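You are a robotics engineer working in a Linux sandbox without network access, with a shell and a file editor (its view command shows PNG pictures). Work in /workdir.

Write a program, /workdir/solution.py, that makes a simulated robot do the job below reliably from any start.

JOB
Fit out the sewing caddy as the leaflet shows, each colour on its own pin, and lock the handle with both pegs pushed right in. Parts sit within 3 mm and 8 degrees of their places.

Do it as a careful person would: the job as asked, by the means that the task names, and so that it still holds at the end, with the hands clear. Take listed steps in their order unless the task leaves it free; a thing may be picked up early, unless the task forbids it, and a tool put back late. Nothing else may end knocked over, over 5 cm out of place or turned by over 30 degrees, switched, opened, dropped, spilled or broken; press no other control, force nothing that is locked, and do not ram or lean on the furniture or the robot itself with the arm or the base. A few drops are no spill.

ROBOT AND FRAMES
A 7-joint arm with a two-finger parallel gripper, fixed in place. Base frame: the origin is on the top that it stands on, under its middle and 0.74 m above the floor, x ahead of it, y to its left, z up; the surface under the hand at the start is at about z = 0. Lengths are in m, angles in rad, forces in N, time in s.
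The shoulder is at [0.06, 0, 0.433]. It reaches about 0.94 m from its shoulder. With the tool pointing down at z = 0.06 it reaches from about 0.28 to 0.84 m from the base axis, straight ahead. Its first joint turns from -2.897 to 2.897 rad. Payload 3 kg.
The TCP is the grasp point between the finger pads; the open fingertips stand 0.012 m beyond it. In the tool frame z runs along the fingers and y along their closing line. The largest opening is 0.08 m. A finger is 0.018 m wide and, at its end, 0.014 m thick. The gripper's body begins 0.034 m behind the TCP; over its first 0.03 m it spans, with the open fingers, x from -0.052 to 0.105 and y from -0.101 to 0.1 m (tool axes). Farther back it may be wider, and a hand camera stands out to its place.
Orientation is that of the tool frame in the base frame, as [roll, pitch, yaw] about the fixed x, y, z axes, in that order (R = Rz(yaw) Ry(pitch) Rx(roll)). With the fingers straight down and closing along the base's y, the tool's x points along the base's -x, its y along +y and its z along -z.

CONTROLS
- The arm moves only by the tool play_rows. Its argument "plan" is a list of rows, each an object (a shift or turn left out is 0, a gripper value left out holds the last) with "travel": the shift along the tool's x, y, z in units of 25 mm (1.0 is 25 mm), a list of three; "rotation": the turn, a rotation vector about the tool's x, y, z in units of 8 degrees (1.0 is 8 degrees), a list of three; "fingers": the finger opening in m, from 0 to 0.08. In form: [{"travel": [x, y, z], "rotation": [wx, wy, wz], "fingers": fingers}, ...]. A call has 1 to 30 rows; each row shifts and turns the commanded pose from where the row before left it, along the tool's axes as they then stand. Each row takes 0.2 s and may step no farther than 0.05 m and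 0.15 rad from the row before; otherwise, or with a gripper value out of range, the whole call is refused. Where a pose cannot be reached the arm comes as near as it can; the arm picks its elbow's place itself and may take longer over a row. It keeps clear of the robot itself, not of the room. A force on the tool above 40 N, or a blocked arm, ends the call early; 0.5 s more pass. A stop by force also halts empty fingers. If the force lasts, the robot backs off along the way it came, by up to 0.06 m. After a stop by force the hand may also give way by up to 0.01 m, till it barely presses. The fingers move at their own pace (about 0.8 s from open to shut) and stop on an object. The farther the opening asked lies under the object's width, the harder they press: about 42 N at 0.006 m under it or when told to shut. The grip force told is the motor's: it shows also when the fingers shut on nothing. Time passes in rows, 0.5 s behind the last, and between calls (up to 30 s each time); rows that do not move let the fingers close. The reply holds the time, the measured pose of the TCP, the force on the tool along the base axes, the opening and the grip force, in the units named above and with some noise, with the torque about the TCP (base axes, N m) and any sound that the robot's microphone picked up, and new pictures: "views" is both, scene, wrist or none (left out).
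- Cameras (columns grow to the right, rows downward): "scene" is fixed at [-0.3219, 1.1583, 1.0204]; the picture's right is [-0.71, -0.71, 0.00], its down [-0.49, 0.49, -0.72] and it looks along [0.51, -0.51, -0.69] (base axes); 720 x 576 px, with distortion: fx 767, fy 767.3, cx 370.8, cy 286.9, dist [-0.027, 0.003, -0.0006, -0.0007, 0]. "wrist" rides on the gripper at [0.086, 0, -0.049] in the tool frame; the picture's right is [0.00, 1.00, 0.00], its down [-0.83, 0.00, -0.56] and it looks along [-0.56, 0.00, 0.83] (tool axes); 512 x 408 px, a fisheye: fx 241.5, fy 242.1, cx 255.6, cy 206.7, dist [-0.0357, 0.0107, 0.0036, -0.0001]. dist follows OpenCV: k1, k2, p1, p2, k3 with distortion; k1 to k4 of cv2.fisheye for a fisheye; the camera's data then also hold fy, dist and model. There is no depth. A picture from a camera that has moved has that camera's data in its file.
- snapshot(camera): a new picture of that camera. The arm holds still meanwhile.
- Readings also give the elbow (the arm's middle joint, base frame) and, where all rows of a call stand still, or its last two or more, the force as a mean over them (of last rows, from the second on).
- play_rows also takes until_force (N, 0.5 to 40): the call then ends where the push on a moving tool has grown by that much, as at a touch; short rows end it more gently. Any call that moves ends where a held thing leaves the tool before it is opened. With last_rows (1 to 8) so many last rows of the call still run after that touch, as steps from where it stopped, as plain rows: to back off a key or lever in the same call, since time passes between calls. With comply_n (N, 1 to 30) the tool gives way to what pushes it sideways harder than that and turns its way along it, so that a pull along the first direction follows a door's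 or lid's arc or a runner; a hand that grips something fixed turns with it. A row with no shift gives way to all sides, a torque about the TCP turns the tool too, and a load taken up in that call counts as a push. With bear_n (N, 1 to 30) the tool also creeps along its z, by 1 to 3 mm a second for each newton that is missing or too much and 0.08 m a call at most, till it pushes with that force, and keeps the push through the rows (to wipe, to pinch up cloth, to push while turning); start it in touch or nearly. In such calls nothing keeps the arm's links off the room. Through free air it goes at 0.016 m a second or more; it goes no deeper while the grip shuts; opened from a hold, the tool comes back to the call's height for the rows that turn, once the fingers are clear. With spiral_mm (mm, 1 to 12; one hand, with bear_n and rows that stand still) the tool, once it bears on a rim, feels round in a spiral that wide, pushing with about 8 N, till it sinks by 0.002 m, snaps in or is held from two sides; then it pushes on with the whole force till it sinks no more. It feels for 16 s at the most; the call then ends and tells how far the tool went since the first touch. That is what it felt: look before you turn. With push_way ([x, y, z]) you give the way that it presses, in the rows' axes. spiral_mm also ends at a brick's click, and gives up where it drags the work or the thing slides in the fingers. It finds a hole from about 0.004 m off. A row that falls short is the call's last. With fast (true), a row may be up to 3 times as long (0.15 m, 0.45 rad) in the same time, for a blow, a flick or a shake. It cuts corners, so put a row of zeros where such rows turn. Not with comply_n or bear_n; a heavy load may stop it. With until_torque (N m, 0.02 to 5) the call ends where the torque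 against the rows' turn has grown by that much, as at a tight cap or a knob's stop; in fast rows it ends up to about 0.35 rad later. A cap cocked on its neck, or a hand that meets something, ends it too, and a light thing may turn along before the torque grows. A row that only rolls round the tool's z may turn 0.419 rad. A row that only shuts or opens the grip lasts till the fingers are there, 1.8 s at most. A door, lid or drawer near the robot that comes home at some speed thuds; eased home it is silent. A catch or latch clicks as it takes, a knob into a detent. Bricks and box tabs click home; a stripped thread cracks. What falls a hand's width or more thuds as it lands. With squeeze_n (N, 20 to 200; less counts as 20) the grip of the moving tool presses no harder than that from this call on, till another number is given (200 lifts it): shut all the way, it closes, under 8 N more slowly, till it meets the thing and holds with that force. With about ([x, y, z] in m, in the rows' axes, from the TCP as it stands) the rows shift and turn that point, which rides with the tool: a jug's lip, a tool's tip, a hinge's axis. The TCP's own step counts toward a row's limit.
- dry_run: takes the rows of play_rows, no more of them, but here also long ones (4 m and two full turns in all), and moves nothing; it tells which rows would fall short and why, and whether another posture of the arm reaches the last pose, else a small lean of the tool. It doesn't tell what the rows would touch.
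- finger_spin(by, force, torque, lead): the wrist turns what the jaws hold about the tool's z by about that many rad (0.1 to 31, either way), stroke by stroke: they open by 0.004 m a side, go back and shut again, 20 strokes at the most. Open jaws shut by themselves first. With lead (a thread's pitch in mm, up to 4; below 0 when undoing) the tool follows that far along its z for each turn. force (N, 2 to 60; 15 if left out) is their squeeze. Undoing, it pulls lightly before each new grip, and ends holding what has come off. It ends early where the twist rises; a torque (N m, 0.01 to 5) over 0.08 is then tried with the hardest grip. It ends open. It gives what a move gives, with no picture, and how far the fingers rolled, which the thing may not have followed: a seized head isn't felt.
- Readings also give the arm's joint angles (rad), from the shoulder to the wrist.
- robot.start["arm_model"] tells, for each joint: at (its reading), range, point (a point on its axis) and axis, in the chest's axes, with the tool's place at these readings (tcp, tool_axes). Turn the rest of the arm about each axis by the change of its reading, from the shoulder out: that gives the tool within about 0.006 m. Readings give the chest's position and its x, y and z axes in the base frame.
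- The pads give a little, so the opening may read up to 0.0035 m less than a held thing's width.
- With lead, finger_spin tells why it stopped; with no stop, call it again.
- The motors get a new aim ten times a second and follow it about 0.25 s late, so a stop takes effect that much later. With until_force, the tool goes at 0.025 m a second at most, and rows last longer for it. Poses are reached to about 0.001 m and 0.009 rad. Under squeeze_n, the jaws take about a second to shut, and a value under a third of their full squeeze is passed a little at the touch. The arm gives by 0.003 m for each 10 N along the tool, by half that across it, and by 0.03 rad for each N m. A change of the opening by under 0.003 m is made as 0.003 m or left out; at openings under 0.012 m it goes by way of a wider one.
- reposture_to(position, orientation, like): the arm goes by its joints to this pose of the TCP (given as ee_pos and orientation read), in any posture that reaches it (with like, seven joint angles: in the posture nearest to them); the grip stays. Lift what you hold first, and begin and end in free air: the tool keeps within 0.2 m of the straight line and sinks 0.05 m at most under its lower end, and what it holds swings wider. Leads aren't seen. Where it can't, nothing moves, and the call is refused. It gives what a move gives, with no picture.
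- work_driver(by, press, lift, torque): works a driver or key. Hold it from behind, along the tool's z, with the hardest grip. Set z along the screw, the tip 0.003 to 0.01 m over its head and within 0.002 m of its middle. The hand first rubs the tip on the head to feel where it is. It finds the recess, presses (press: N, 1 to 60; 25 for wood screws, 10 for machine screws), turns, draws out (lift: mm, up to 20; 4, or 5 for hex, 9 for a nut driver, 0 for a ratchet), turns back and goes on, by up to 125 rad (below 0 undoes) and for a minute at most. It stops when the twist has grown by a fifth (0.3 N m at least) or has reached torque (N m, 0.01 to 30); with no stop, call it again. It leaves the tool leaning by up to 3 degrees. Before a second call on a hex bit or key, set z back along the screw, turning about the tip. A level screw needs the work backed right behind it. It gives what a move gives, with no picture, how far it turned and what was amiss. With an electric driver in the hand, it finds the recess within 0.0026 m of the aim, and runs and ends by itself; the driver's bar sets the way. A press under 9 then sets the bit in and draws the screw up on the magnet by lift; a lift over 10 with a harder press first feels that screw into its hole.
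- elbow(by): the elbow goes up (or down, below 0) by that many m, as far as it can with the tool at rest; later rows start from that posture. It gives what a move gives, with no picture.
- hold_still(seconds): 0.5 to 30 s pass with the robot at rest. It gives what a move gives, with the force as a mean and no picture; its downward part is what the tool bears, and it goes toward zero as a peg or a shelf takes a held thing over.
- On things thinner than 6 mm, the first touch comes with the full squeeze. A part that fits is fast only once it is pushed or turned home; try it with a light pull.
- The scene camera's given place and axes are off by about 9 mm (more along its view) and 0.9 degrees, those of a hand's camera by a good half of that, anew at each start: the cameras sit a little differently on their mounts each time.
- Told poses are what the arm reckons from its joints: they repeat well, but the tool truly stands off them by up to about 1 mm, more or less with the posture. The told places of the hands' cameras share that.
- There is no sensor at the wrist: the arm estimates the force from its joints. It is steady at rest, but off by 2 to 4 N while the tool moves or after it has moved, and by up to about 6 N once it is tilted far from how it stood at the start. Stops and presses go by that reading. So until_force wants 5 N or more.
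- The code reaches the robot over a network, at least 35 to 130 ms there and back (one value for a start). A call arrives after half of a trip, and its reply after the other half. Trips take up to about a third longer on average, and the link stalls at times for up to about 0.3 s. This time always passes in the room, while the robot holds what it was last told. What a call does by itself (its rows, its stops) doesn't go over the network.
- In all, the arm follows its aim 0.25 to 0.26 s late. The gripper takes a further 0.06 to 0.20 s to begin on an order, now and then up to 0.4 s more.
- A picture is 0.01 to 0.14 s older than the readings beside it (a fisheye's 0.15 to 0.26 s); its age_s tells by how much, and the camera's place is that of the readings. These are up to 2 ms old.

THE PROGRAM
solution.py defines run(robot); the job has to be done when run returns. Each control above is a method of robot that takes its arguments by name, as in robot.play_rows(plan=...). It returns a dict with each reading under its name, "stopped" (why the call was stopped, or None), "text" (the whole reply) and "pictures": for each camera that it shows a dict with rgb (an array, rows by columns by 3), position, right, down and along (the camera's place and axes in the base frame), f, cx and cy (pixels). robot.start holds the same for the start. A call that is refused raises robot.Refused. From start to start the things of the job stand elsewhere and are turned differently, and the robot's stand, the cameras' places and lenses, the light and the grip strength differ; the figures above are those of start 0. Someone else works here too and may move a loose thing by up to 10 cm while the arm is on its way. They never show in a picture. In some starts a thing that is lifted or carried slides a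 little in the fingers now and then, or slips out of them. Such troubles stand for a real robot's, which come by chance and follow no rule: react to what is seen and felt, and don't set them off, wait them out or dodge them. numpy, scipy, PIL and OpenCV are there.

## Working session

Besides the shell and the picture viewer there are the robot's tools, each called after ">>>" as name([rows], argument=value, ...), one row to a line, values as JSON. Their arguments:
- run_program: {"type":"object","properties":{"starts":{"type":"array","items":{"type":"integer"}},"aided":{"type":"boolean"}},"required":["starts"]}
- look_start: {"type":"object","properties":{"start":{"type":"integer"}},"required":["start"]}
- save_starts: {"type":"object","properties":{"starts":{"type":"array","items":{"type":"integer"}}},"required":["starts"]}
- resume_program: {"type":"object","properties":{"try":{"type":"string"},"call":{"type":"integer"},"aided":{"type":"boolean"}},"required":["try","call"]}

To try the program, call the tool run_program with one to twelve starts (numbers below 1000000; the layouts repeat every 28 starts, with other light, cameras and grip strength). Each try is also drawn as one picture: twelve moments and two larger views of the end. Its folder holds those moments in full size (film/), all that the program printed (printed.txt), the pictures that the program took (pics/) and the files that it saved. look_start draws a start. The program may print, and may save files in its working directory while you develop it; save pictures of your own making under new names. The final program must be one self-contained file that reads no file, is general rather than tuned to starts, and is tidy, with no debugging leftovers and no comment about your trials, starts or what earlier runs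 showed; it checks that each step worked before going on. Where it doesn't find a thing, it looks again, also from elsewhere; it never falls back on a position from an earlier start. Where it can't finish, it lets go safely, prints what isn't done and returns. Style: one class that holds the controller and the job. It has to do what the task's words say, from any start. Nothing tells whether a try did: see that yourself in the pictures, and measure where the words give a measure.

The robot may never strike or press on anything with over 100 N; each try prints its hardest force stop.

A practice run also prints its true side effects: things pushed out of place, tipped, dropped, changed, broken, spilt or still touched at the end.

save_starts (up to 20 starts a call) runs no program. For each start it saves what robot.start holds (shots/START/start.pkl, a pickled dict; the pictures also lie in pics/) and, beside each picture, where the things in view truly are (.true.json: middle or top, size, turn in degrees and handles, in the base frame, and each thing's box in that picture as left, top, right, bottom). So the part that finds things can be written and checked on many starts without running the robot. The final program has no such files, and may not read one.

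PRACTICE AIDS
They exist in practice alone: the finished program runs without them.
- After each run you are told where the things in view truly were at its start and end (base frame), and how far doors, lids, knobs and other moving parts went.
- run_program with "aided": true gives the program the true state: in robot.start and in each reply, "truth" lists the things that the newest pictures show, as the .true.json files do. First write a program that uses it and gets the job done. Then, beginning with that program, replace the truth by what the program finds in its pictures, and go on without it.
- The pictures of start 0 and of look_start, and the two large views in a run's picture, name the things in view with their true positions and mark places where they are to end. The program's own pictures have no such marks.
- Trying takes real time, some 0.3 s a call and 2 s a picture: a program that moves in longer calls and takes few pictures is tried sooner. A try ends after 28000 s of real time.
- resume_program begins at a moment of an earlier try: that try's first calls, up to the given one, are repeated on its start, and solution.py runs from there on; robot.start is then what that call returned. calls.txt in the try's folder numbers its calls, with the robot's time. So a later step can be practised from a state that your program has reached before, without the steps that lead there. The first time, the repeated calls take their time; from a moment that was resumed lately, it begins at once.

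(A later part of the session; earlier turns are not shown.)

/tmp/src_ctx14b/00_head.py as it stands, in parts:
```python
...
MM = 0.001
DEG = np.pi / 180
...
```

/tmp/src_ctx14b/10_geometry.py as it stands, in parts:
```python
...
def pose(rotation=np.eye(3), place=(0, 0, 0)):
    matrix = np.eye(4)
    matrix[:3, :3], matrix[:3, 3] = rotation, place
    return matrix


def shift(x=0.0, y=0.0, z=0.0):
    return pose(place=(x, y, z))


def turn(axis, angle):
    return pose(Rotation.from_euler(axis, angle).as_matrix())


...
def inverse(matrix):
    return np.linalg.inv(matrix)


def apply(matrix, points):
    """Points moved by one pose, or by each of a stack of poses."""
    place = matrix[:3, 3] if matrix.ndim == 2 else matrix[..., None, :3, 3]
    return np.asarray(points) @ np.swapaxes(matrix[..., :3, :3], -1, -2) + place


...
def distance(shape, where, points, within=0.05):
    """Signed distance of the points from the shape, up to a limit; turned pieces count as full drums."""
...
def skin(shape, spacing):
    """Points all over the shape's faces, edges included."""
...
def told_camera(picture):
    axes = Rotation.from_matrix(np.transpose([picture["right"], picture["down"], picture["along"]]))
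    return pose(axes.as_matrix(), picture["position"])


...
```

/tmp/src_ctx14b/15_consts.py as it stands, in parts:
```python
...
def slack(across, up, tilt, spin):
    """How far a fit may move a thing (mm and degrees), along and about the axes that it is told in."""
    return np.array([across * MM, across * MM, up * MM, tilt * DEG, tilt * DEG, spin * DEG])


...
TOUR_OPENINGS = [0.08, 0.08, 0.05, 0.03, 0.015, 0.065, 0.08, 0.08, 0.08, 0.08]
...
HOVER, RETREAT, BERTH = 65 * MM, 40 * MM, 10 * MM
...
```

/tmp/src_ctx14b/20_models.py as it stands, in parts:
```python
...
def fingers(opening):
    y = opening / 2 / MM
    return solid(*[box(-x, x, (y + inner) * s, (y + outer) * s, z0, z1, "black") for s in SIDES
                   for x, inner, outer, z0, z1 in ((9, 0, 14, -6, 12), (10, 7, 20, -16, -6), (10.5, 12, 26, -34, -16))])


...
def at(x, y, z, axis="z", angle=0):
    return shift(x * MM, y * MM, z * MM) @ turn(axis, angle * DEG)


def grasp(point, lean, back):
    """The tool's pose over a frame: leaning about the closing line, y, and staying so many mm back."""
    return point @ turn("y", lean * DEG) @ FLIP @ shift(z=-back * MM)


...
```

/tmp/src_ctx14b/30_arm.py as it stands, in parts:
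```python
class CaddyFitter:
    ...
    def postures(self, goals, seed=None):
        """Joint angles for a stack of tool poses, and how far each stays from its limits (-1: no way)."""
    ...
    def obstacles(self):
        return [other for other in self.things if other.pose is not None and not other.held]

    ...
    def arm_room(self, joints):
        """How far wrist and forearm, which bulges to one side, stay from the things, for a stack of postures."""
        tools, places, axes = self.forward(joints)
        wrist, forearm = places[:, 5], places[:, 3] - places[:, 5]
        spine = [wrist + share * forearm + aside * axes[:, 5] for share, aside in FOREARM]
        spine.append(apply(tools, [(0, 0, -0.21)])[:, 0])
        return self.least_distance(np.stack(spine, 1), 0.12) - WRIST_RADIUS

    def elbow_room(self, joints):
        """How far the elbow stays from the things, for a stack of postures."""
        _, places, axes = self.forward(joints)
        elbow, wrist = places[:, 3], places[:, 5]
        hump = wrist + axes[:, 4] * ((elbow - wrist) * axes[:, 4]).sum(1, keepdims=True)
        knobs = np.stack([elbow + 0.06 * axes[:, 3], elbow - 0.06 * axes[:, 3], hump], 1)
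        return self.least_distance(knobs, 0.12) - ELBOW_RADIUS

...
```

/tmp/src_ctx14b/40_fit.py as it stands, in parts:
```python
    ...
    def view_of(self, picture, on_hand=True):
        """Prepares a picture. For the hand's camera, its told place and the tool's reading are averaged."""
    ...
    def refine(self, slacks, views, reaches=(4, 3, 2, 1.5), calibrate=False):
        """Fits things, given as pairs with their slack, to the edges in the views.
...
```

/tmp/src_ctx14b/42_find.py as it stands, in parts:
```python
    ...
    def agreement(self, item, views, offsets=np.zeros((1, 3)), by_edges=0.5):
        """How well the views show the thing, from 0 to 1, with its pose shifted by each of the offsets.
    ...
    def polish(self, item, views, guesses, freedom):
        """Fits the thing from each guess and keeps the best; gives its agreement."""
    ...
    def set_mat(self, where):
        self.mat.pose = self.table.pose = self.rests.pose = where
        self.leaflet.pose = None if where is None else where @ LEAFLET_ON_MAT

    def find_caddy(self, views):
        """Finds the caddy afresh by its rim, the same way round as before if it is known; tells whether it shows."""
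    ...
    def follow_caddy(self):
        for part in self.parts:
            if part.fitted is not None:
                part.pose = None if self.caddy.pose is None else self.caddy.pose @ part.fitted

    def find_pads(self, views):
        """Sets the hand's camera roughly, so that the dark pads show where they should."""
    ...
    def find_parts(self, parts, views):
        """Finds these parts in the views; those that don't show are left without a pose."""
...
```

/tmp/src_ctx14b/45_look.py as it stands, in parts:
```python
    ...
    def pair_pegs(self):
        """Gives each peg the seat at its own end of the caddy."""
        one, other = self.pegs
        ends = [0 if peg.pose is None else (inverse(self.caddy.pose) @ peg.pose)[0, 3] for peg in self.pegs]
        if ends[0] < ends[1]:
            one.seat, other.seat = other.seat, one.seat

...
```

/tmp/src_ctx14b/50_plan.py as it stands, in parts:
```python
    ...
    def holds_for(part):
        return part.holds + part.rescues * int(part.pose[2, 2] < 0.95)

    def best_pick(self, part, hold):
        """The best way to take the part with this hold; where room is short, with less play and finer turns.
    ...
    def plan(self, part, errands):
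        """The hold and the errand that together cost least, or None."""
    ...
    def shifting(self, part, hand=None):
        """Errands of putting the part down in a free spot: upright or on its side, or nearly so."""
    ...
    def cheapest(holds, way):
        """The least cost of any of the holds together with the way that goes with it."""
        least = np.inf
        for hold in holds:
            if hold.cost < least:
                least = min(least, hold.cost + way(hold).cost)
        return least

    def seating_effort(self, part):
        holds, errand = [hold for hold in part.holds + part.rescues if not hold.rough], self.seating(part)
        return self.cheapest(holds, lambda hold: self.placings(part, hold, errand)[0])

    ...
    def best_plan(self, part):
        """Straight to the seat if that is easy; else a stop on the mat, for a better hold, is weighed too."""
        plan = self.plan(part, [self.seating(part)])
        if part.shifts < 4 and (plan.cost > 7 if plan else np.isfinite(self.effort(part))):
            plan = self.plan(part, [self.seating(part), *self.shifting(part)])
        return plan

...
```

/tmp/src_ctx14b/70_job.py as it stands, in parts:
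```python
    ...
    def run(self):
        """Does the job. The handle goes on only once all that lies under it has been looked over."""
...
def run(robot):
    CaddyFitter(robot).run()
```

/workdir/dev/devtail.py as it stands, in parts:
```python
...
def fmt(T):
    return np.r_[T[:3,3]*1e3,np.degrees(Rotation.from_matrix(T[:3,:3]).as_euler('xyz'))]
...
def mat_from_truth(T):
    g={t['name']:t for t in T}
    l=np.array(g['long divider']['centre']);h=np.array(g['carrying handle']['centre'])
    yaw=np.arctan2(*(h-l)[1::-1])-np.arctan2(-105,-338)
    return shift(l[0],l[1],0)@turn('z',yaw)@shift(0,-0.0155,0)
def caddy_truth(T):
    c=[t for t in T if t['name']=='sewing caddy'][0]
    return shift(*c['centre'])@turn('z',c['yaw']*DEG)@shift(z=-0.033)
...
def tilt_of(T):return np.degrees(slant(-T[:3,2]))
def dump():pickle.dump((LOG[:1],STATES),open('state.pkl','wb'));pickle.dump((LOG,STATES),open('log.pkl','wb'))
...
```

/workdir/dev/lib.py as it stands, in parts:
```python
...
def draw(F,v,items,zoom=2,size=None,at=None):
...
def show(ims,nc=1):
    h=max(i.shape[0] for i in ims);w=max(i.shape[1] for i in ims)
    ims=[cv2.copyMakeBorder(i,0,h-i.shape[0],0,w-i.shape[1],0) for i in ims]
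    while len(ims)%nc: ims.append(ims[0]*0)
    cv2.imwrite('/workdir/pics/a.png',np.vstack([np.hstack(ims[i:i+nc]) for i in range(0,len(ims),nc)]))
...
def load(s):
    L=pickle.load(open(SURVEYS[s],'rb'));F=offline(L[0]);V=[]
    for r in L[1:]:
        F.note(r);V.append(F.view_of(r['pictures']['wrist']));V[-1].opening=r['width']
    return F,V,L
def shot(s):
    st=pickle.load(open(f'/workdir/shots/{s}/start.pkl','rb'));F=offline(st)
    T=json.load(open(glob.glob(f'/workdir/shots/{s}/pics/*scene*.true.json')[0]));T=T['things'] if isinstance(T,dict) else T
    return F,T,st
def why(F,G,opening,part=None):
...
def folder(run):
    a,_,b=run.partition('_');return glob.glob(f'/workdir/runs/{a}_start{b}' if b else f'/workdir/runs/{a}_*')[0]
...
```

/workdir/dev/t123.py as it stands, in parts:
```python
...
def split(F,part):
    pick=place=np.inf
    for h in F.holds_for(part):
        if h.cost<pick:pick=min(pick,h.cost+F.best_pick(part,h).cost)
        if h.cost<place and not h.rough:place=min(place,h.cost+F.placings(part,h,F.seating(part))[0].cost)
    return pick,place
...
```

View /workdir/pics/a.png

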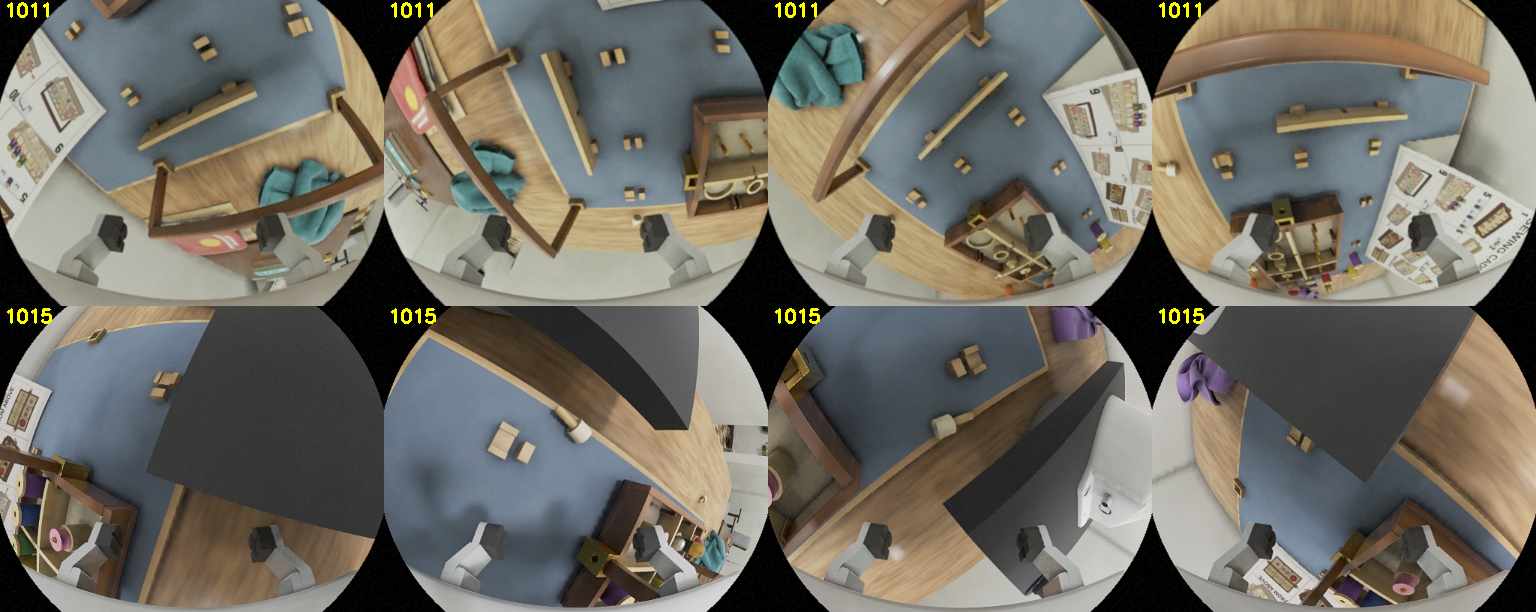

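```bash
cd /workdir/dev; cat > plain.py <<'E'
from lib import *
def plain(run,keys):
    """a fitter surveyed from a plain run's pictures"""
    n=int(run.split('_')[1]);F,T,st=shot(n);D=folder(run)+'/pics/';K=sorted(int(os.path.basename(f)[:3]) for f in glob.glob(D+'*_wrist.png'))[1:]
    def view(k,opening=.08):
        p=json.load(open(D+'%03d_wrist.json'%k));p['rgb']=cv2.imread(D+'%03d_wrist.png'%k)[:,:,::-1].copy()
        F.tool=told_camera(p)@inverse(F.told_mount);F.opening=opening;return F.view_of(p)
    F.view=view;F.K=K
    F.set_mat(mat_from_truth(T));F.caddy.pose=caddy_truth(T)
    for p in F.parts:p.pose=None if p.mark else F.mat.pose@p.rest
    V=[view(k,o) for k,o in zip(K,TOUR_OPENINGS)][:keys];F.find_pads(V);F.polish(F.mat,V,[F.mat.pose],slack(5,.3,.1,1));F.set_mat(F.mat.pose);F.find_caddy(V)
    F.refine([(F.caddy,slack(3,2,2,1))],V,(4,3,2,1.5),calibrate=True)
    for p in F.pegs:p.last=F.mat.pose@p.rest
    return F,V,T
E
cat > t149.py <<'E'
from plain import *
F,V,T=plain('058_1011',10)
F.find_parts(F.parts,V);F.pair_pegs()
for k in (0,1):F.parts[k].fitted=F.parts[k].seat
F.follow_caddy();H=F.parts[13];print('rest',fmt(H.pose))
p=F.plan(H,F.shifting(H));print('before',p and (p.cost,fmt(p.hold.pose),p.pick.cost))
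print(F.K[14:26])
V=[F.view(k) for k in (104,109)]+[F.view(k) for k in F.K[-4:]]
H.last=H.pose;H.lost=True;F.find_parts([H],V[2:]);print('after',fmt(H.pose),fmt(inverse(F.mat.pose)@H.pose),'%.2f'%F.agreement(H,V[2:])[0],apply(H.pose,H.shape.middle))
show([draw(F,v,[H],1) for v in V],3)
p=F.plan(H,F.shifting(H));print('after',p and (p.cost,fmt(p.hold.pose),p.pick.cost))
pickle.dump([(t.pose,getattr(t,'fitted',None)) for t in F.things],open('/tmp/w1011.pkl','wb'))
for h in H.holds:
    for a in H.alike:
        G=H.pose@a@h.pose
        if tilt_of(G)<50:
            j,m=F.postures(np.array([G,shift(z=.04)@G,G@shift(z=-HOVER)]))
            if m[0]>0:print(fmt(h.pose).round(),'tilt %.0f'%tilt_of(G),m,why(F,G,.023,H))
E
cat > t150.py <<'E'
from plain import *
F,V,T=plain('058_1015',10)
F.find_parts(F.pegs,V);F.pair_pegs();P=F.pegs[0]
print([fmt(p.pose) for p in F.pegs if p.pose is not None])
for p in F.parts[:14]:p.fitted=p.seat
F.follow_caddy();C0=F.caddy.pose
print([k for k in F.K if 470<k<680])
V=[F.view(k) for k in F.K[-4:]];F.find_caddy(V);print(fmt(inverse(C0)@F.caddy.pose));C1=F.caddy.pose
F.find_parts([P],V);print(fmt(P.pose),apply(P.pose,P.shape.middle),P.pose[:3,2],F.agreement(P,V))
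pickle.dump(([(t.pose,getattr(t,'fitted',None)) for t in F.things],C0,[p.seat for p in F.pegs]),open('/tmp/w1015.pkl','wb'))
for C in (C0,C1):
    F.caddy.pose=C;F.follow_caddy()
    print('seat',[F.seating_effort(p) for p in F.pegs],'pick',F.cheapest(F.holds_for(P),lambda h:F.best_pick(P,h)))
    p=F.best_plan(P);print(p and (p.cost,fmt(p.hold.pose),p.pick.cost,p.errand.cost),flush=True)
E
(OMP_NUM_THREADS=1 python t149.py > /tmp/o1 2>&1 & OMP_NUM_THREADS=1 python t150.py > /tmp/o2 2>&1; wait); cut -c1-250 /tmp/o1 /tmp/o2
```

```text
rest [328.5  837.58   8.99  -0.76  -0.2   -0.3 ]
before (np.float64(12.26896458832077), array([   0.  ,    0.  ,  118.  , -139.57,   -7.64,   -6.47]), np.float64(2.6031880028874426))
[75, 80, 91, 93, 100, 104, 109, 121, 124, 128, 133, 137]
after [330.43 857.23   9.34   0.53  -0.09  -0.12] [-357.76  -86.28   10.1     0.59   -0.06   89.82] 0.48 [0.33 0.86 0.07]
after None
[array([ 165.9 ,  143.89,   19.23,  178.15,   87.22, -104.1 ]), array([130.76, 561.02,  12.77, 179.69,  83.42, -60.38])]
[472, 480, 482, 488, 492, 497, 501, 505, 513, 517, 521, 529, 533, 537, 545, 549, 553, 561, 565, 569, 577, 581, 585, 592, 597, 601, 608, 612, 616, 624, 628, 632, 646, 649, 652, 655, 659, 663, 668]
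[-37.93   1.28  -0.08   0.14   0.18   0.12]
[ 165.96  143.6    16.85  178.39   87.41 -103.47] [0.17 0.16 0.02] [ 0.21  0.98 -0.05] [0.52]
seat [np.float64(1.113496823567928), np.float64(1.108701128502783)] pick inf
None
seat [np.float64(1.1081602280629532), np.float64(1.095186458447817)] pick inf
None
```

View /workdir/pics/a.png

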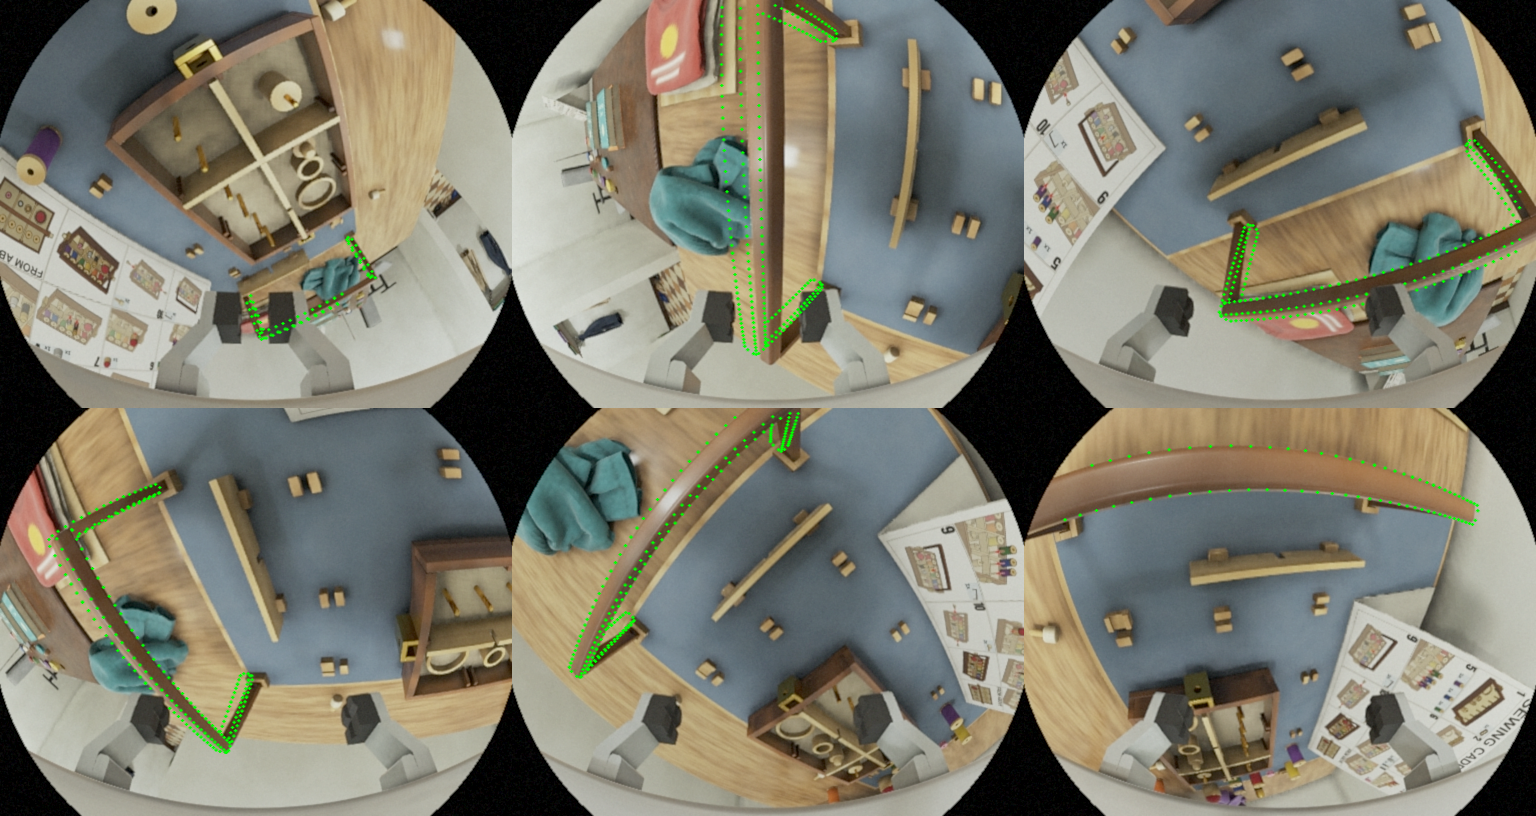

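```bash
cd /workdir/dev; for r in ../runs/0[2345]*_start*; do n=${r##*start}; if [ $((n%28)) = 7 ] && [ -f $r/trace.txt ]; then echo "=== $r"; awk '/^== peg/{f=1} f' $r/trace.txt | grep -vE "plan peg cpu [0-9]+ None|track caddy" | cut -c1-150 | head -48; fi; done | tail -110
```

```text
    width 15.8 force 38.6
  insert peg #144 t1689 s26
    track peg held 0.48 err[ 158.7 -378.3   70.6] tilt 91/2 s28
    track peg held 0.44 err[ 159.7 -371.    34.6] tilt 91/2 s29
      #153 play_rows stopped in row 7: the force on the tool changed by as much as was aske  F [0.0, -2.3, 0.1]
    track peg held 0.41 err[ 159.6 -369.9   34.2] tilt 90/2 s30
      #157 play_rows stopped in row 8: the force on the tool changed by as much as was aske  F [0.8, -1.0, -0.1]
    track peg held 0.44 err[ 159.5 -370.5   34.7] tilt 90/2 s31
    release #161 t1723 off [ 0.9 11.3  0.4] F [-1.4, -8.1, 1.7]
    seat peg 0.47 [ 0.6 13.6  0.7] err[ 158.6 -354.2   35.8] tilt 89/2 s33
=== ../runs/047_start371
== peg #532 t1299 s204
  search peg #532 t1299 s205
    found s206 cpu 2
      peg 0.48 err[  49.8 -416.2    7.6] tilt 92/2
  make_way peg #544 t1329 s207
  shove [-45.   0.   0.] #544 t1329 [  -0.3 -139.5    9.5    0.1   -0.     0.1] s208
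    caddy err[ 0.4 -0.3 -0.5] tilt 0/0 dyaw -0.2 s209
   -> [ -34.9 -139.6    8.7    0.2   -0.1   -0.2]
  -> False cpu 110
== peg #566 t1415 s210
  search peg #566 t1415 s211
    found s212 cpu 1
      peg 0.50 err[  50.  -416.1    8.2] tilt 92/2
  make_way peg #578 t1444 s213
    FAIL there is no way to grasp the peg
  recover #578 t1444
== peg #580 t1477 s214
  search peg #580 t1477 s215
    found s216 cpu 2
      peg 0.50 err[  50.  -416.1    8.1] tilt 92/2
  make_way peg #593 t1505 s217
    FAIL there is no way to grasp the peg
  recover #593 t1505
== peg #595 t1539 s218
  search peg #595 t1539 s219
    found s220 cpu 2
      peg 0.49 err[  50.  -416.1    8.3] tilt 92/2
  plan peg cpu 8 cost 34.2 hold [ 5.  8. 20. 90. 12.  0.] pick cost 18.4 tilt 30 errand 7.0
  take peg #608 t1566 s221
    track peg  0.42 err[  50.5 -416.2    8.2] tilt 92/2 s222
    width 38.7 force 39.1
  set_down peg #617 t1615 s223
    track peg held 0.33 err[ 256.9 -542.4   25.9] tilt 90/2 s224
    release #623 t1631 off [100.3 187.6  90.4] F [-0.6, 2.7, 2.1]
  -> False cpu 44
== peg #625 t1635 s225
  search peg #625 t1635 s226
    found s227 cpu 2
      peg 0.52 err[ 251.1 -510.1    8.6] tilt 93/2
  plan peg cpu 5 cost 4.2 hold [  9.   0.  42. 180.  80.   0.] pick cost 1.5 tilt 13 errand 0.0
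  take peg #639 t1665 s228
    track peg  0.61 err[ 251.3 -509.9    8.5] tilt 93/2 s229
    width 15.8 force 39.6
  insert peg #647 t1689 s230
    track peg held 0.48 err[ 158.8 -376.8   70.8] tilt 91/2 s232
    track peg held 0.52 err[ 159.9 -368.3   36.4] tilt 90/2 s234
    release #656 t1711 off [0.7 9.2 0.2] F [-2.3, -3.4, 1.6]
    seat peg 0.52 [0.7 9.3 1.9] err[ 159.2 -350.2   36.2] tilt 88/2 s236
=== ../runs/048_start315
== peg #503 t1226 s203
  search peg #503 t1226 s204
    found s205 cpu 2
      peg 0.47 err[  49.4 -416.1    7.9] tilt 91/2
  make_way peg #515 t1258 s206
    shove_cost [45.  0.  0.] inf cpu 12
    shove_cost [ 0. 45.  0.] 36.6 cpu 30
    shove_cost [-45.   0.   0.] 31.4 cpu 28
    shove_cost [ -0. -45.   0.] inf cpu 13
  shove [-45.   0.   0.] #515 t1258 [  -0.8 -139.6    9.1    0.    -0.     0.1] s207
    caddy err[ 0.   0.3 -0.8] tilt 0/0 dyaw -0.2 s208
   -> [ -37.8 -139.6    8.5    0.1    0.    -0.1]
  -> False cpu 129
== peg #537 t1344 s209
  search peg #537 t1344 s210
    found s211 cpu 2
      peg 0.48 err[  49.2 -415.9    8.2] tilt 92/2
  make_way peg #549 t1376 s212
    shove_cost [82.  0.  0.] inf cpu 12
    shove_cost [ 0.  25.5  0. ] 40.5 cpu 28
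    shove_cost [-8.  0.  0.] inf cpu 0
    shove_cost [ -0.  -25.7   0. ] inf cpu 12
  shove [ 0.  25.5  0. ] #549 t1376 [ -37.8 -139.6    8.5    0.1    0.    -0.1] s213
    caddy err[-0.4  0.1 -1. ] tilt 0/0 dyaw 0.2 s214
   -> [ -37.6 -118.9    8.2    0.2   -0.     0.2]
  -> False cpu 97
== peg #570 t1453 s215
  search peg #570 t1453 s216
    found s217 cpu 2
      peg 0.49 err[  49.3 -415.9    8.1] tilt 92/2
  make_way peg #582 t1484 s218
    shove_cost [76.7  0.   0. ] inf cpu 11
    shove_cost [0. 5. 0.] inf cpu 0
    shove_cost [-3.1  0.   0. ] inf cpu 0
    shove_cost [ -0.  -46.6   0. ] inf cpu 11
    FAIL there is no way to grasp the peg
  recover #582 t1484
== peg #584 t1518 s219
  search peg #584 t1518 s220
    found s221 cpu 2
      peg 0.48 err[  49.4 -415.9    8.6] tilt 92/2
  plan peg cpu 8 cost 25.6 hold [ 5.  8. 20. 90. 12.  0.] pick cost 11.5 tilt 30 errand 7.0
  take peg #597 t1546 s222
    track peg  0.41 err[  50.1 -416.1    8.5] tilt 92/2 s223
    width 38.9 force 41.7
  set_down peg #605 t1594 s224
      REFUSED reposture_to it found no way there; nothing moved
    track peg held 0.44 err[ 269.6 -520.1   28.7] tilt 90/2 s225
=== ../runs/048_start343
=== ../runs/049_start343
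```

```bash
cd /workdir/dev; cat > t151.py <<'E'
from lib import *
def world():
    F,T,st=shot(1015);W,C0,seats=pickle.load(open('/tmp/w1015.pkl','rb'))
    for t,(p,f) in zip(F.things,W):
        t.pose=p
        if hasattr(t,'fitted'):t.fitted=f
    for p,s in zip(F.pegs,seats):p.seat=s
    return F,C0,F.caddy.pose
def room(F,G,opening,P):
    out={}
    for nm,pts,sk in (('palm',F.palm_points,None),('tips',skin(fingers(opening),4.5*MM),P)):
        X=apply(G,pts)
        for o in F.obstacles():
            if o is not sk:out[nm+'/'+o.name]=np.minimum(out.get(nm+'/'+o.name,9),distance(o.shape,o.pose,X,.02).min(1))
    return out
if __name__=='__main__':
    F,C0,C1=world();P=F.pegs[0];rng=np.random.default_rng(0)
    for kind in ('ends','head'):
        rows=[];G=[]
        for n in range(2500):
            roll=rng.uniform(0,360);skew=rng.uniform(-20,20) if kind=='ends' else rng.uniform(-45,45);s=rng.choice([1,-1]);back=rng.uniform(3,9);lean=rng.uniform(-50,50)
            if kind=='ends':h=grasp(at(0,0,20,'x',90*s)@turn('z',skew*DEG)@turn('x',lean/5*DEG),0,back)
            else:h=grasp(at(0,0,32,'x',skew),90*s+lean,back+3)
            g=P.pose@turn('z',roll*DEG)@h
            if tilt_of(g)<65:rows.append((roll,skew,s,back,lean,tilt_of(g)));G.append(g)
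        G=np.array(G);rows=np.array(rows);j,m=F.postures(G);ok=m>.025;G,rows,m,j=G[ok],rows[ok],m[ok],j[ok]
        for name,C,bare in (('start',C0,1),('full',C0,0),('shoved',C1,0),('shoved bare',C1,1)):
            F.caddy.pose=C;F.follow_caddy()
            if bare:
                for p in F.parts[:14]:p.pose=None
            R=room(F,G,(.047 if kind=='ends' else .028),P);names=list(R);A=np.array([R[n]+(.002 if 'tips' in n else 0) for n in names]+[F.arm_room(j)+.004,F.elbow_room(j)+.004]);names+=['arm','elbow']
            print(kind,name,len(G))
            for k in np.argsort(-A.min(0))[:3]:print('   ',rows[k].round(),'m%.2f'%m[k],'q',j[k].round(1),[(names[i],round(A[i,k]*1e3,1)) for i in np.argsort(A[:,k])[:3]])
E
OMP_NUM_THREADS=1 python t151.py | sed 's/np.float64//g' | cut -c1-230
```

```text
ends start 682
    [125.  10.  -1.   8. -31.  36.] m0.18 q [-0.2  0.8  0.4  2.9 -0.   0.   0.4] [('palm/caddy', (-1.3)), ('tips/table', (-0.7)), ('tips/mat', (0.2))]
    [297.  13.   1.   4.   8.  28.] m0.15 q [ 0.1  0.8  0.4  2.9 -0.1 -0.1 -2.7] [('palm/caddy', (-2.4)), ('palm/pedestal', (-2.2)), ('tips/table', (-1.6))]
    [301.   8.   1.   8.  -6.  31.] m0.18 q [ 0.1  0.8  0.4  2.9 -0.   0.  -2.6] [('palm/caddy', (-2.8)), ('palm/mat', (-0.3)), ('tips/mat', (1.7))]
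ends full 682
    [125.  10.  -1.   8. -31.  36.] m0.18 q [-0.2  0.8  0.4  2.9 -0.   0.   0.4] [('palm/caddy', (-1.3)), ('tips/table', (-0.7)), ('tips/mat', (0.2))]
    [297.  13.   1.   4.   8.  28.] m0.15 q [ 0.1  0.8  0.4  2.9 -0.1 -0.1 -2.7] [('palm/caddy', (-2.4)), ('palm/pedestal', (-2.2)), ('tips/table', (-1.6))]
    [301.   8.   1.   8.  -6.  31.] m0.18 q [ 0.1  0.8  0.4  2.9 -0.   0.  -2.6] [('palm/caddy', (-2.8)), ('palm/bobbin', (-1.6)), ('palm/mat', (-0.3))]
ends shoved 682
    [126.  -3.  -1.   8. -35.  36.] m0.18 q [-0.2  0.8  0.4  2.9 -0.   0.   0.6] [('tips/mat', (1.1)), ('palm/pedestal', (3.6)), ('tips/table', (3.8))]
    [133.  -2.  -1.   7. -29.  43.] m0.26 q [-0.1  0.8  0.5  2.8  0.5  0.3  0.2] [('tips/mat', (0.8)), ('tips/table', (3.5)), ('palm/caddy', (3.8))]
    [131.   4.  -1.   9. -36.  42.] m0.23 q [-0.2  0.9  0.5  2.8  0.1  0.2  0.3] [('tips/mat', (0.6)), ('tips/table', (1.1)), ('palm/pedestal', (5.1))]
ends shoved bare 682
    [126.  -3.  -1.   8. -35.  36.] m0.18 q [-0.2  0.8  0.4  2.9 -0.   0.   0.6] [('tips/mat', (1.1)), ('palm/pedestal', (3.6)), ('tips/table', (3.8))]
    [133.  -2.  -1.   7. -29.  43.] m0.26 q [-0.1  0.8  0.5  2.8  0.5  0.3  0.2] [('tips/mat', (0.8)), ('tips/table', (3.5)), ('palm/caddy', (3.8))]
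    [131.   4.  -1.   9. -36.  42.] m0.23 q [-0.2  0.9  0.5  2.8  0.1  0.2  0.3] [('tips/mat', (0.6)), ('tips/table', (1.1)), ('palm/pedestal', (5.1))]
head start 645
    [198. -36.   1.   5. -22.  37.] m0.34 q [ 0.7  0.7  0.2  2.7  0.4  0.4 -0.4] [('palm/caddy', (-4.0)), ('tips/table', (-1.6)), ('tips/mat', (0.2))]
    [202. -25.   1.   6. -25.  41.] m0.39 q [ 0.8  0.7  0.1  2.6  0.4  0.5 -0.6] [('tips/table', (-4.0)), ('palm/caddy', (-3.9)), ('palm/pedestal', (-2.8))]
    [178. -11.   1.   4. -44.  46.] m0.47 q [ 1.1  0.7 -0.   2.6 -0.1  0.7  0.1] [('palm/caddy', (-4.1)), ('tips/mat', (0.4)), ('tips/table', (1.9))]
head full 645
    [173. -26.   1.   7. -32.  32.] m0.30 q [ 1.1  0.6 -0.   2.7 -0.   0.3  0.2] [('palm/caddy', (-4.2)), ('palm/handle', (-3.3)), ('palm/pedestal', (-0.5))]
    [165. -16.   1.   5. -39.  40.] m0.39 q [ 1.2  0.7 -0.1  2.7 -0.3  0.5  0.4] [('palm/caddy', (-4.9)), ('palm/handle', (-3.5)), ('palm/pedestal', (-2.6))]
    [36. 37. -1.  6. -4. 34.] m0.20 q [-0.1  0.8  0.4  2.8 -0.2  0.1 -3.3] [('tips/table', (-5.2)), ('palm/handle', (-4.5)), ('palm/caddy', (-4.3))]
head shoved 645
    [173. -26.   1.   7. -32.  32.] m0.30 q [ 1.1  0.6 -0.   2.7 -0.   0.3  0.2] [('palm/handle', (-3.7)), ('palm/caddy', (-3.2)), ('palm/pedestal', (-0.5))]
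    [165. -16.   1.   5. -39.  40.] m0.39 q [ 1.2  0.7 -0.1  2.7 -0.3  0.5  0.4] [('palm/caddy', (-4.2)), ('palm/pedestal', (-2.6)), ('tips/table', (-0.3))]
    [36. 37. -1.  6. -4. 34.] m0.20 q [-0.1  0.8  0.4  2.8 -0.2  0.1 -3.3] [('tips/table', (-5.2)), ('palm/handle', (-3.1)), ('palm/caddy', (-2.2))]
head shoved bare 645
    [182. -43.   1.   5. -33.  36.] m0.34 q [0.8 0.7 0.1 2.7 0.2 0.4 0. ] [('tips/mat', (1.2)), ('palm/pedestal', (3.4)), ('tips/table', (3.9))]
    [189. -31.   1.   8. -30.  37.] m0.36 q [ 0.8  0.7  0.1  2.7  0.2  0.5 -0.2] [('palm/pedestal', (-0.5)), ('palm/caddy', (0.5)), ('tips/mat', (0.9))]
    [198. -36.   1.   5. -22.  37.] m0.34 q [ 0.7  0.7  0.2  2.7  0.4  0.4 -0.4] [('tips/table', (-1.6)), ('tips/mat', (0.2)), ('palm/pedestal', (1.8))]
```

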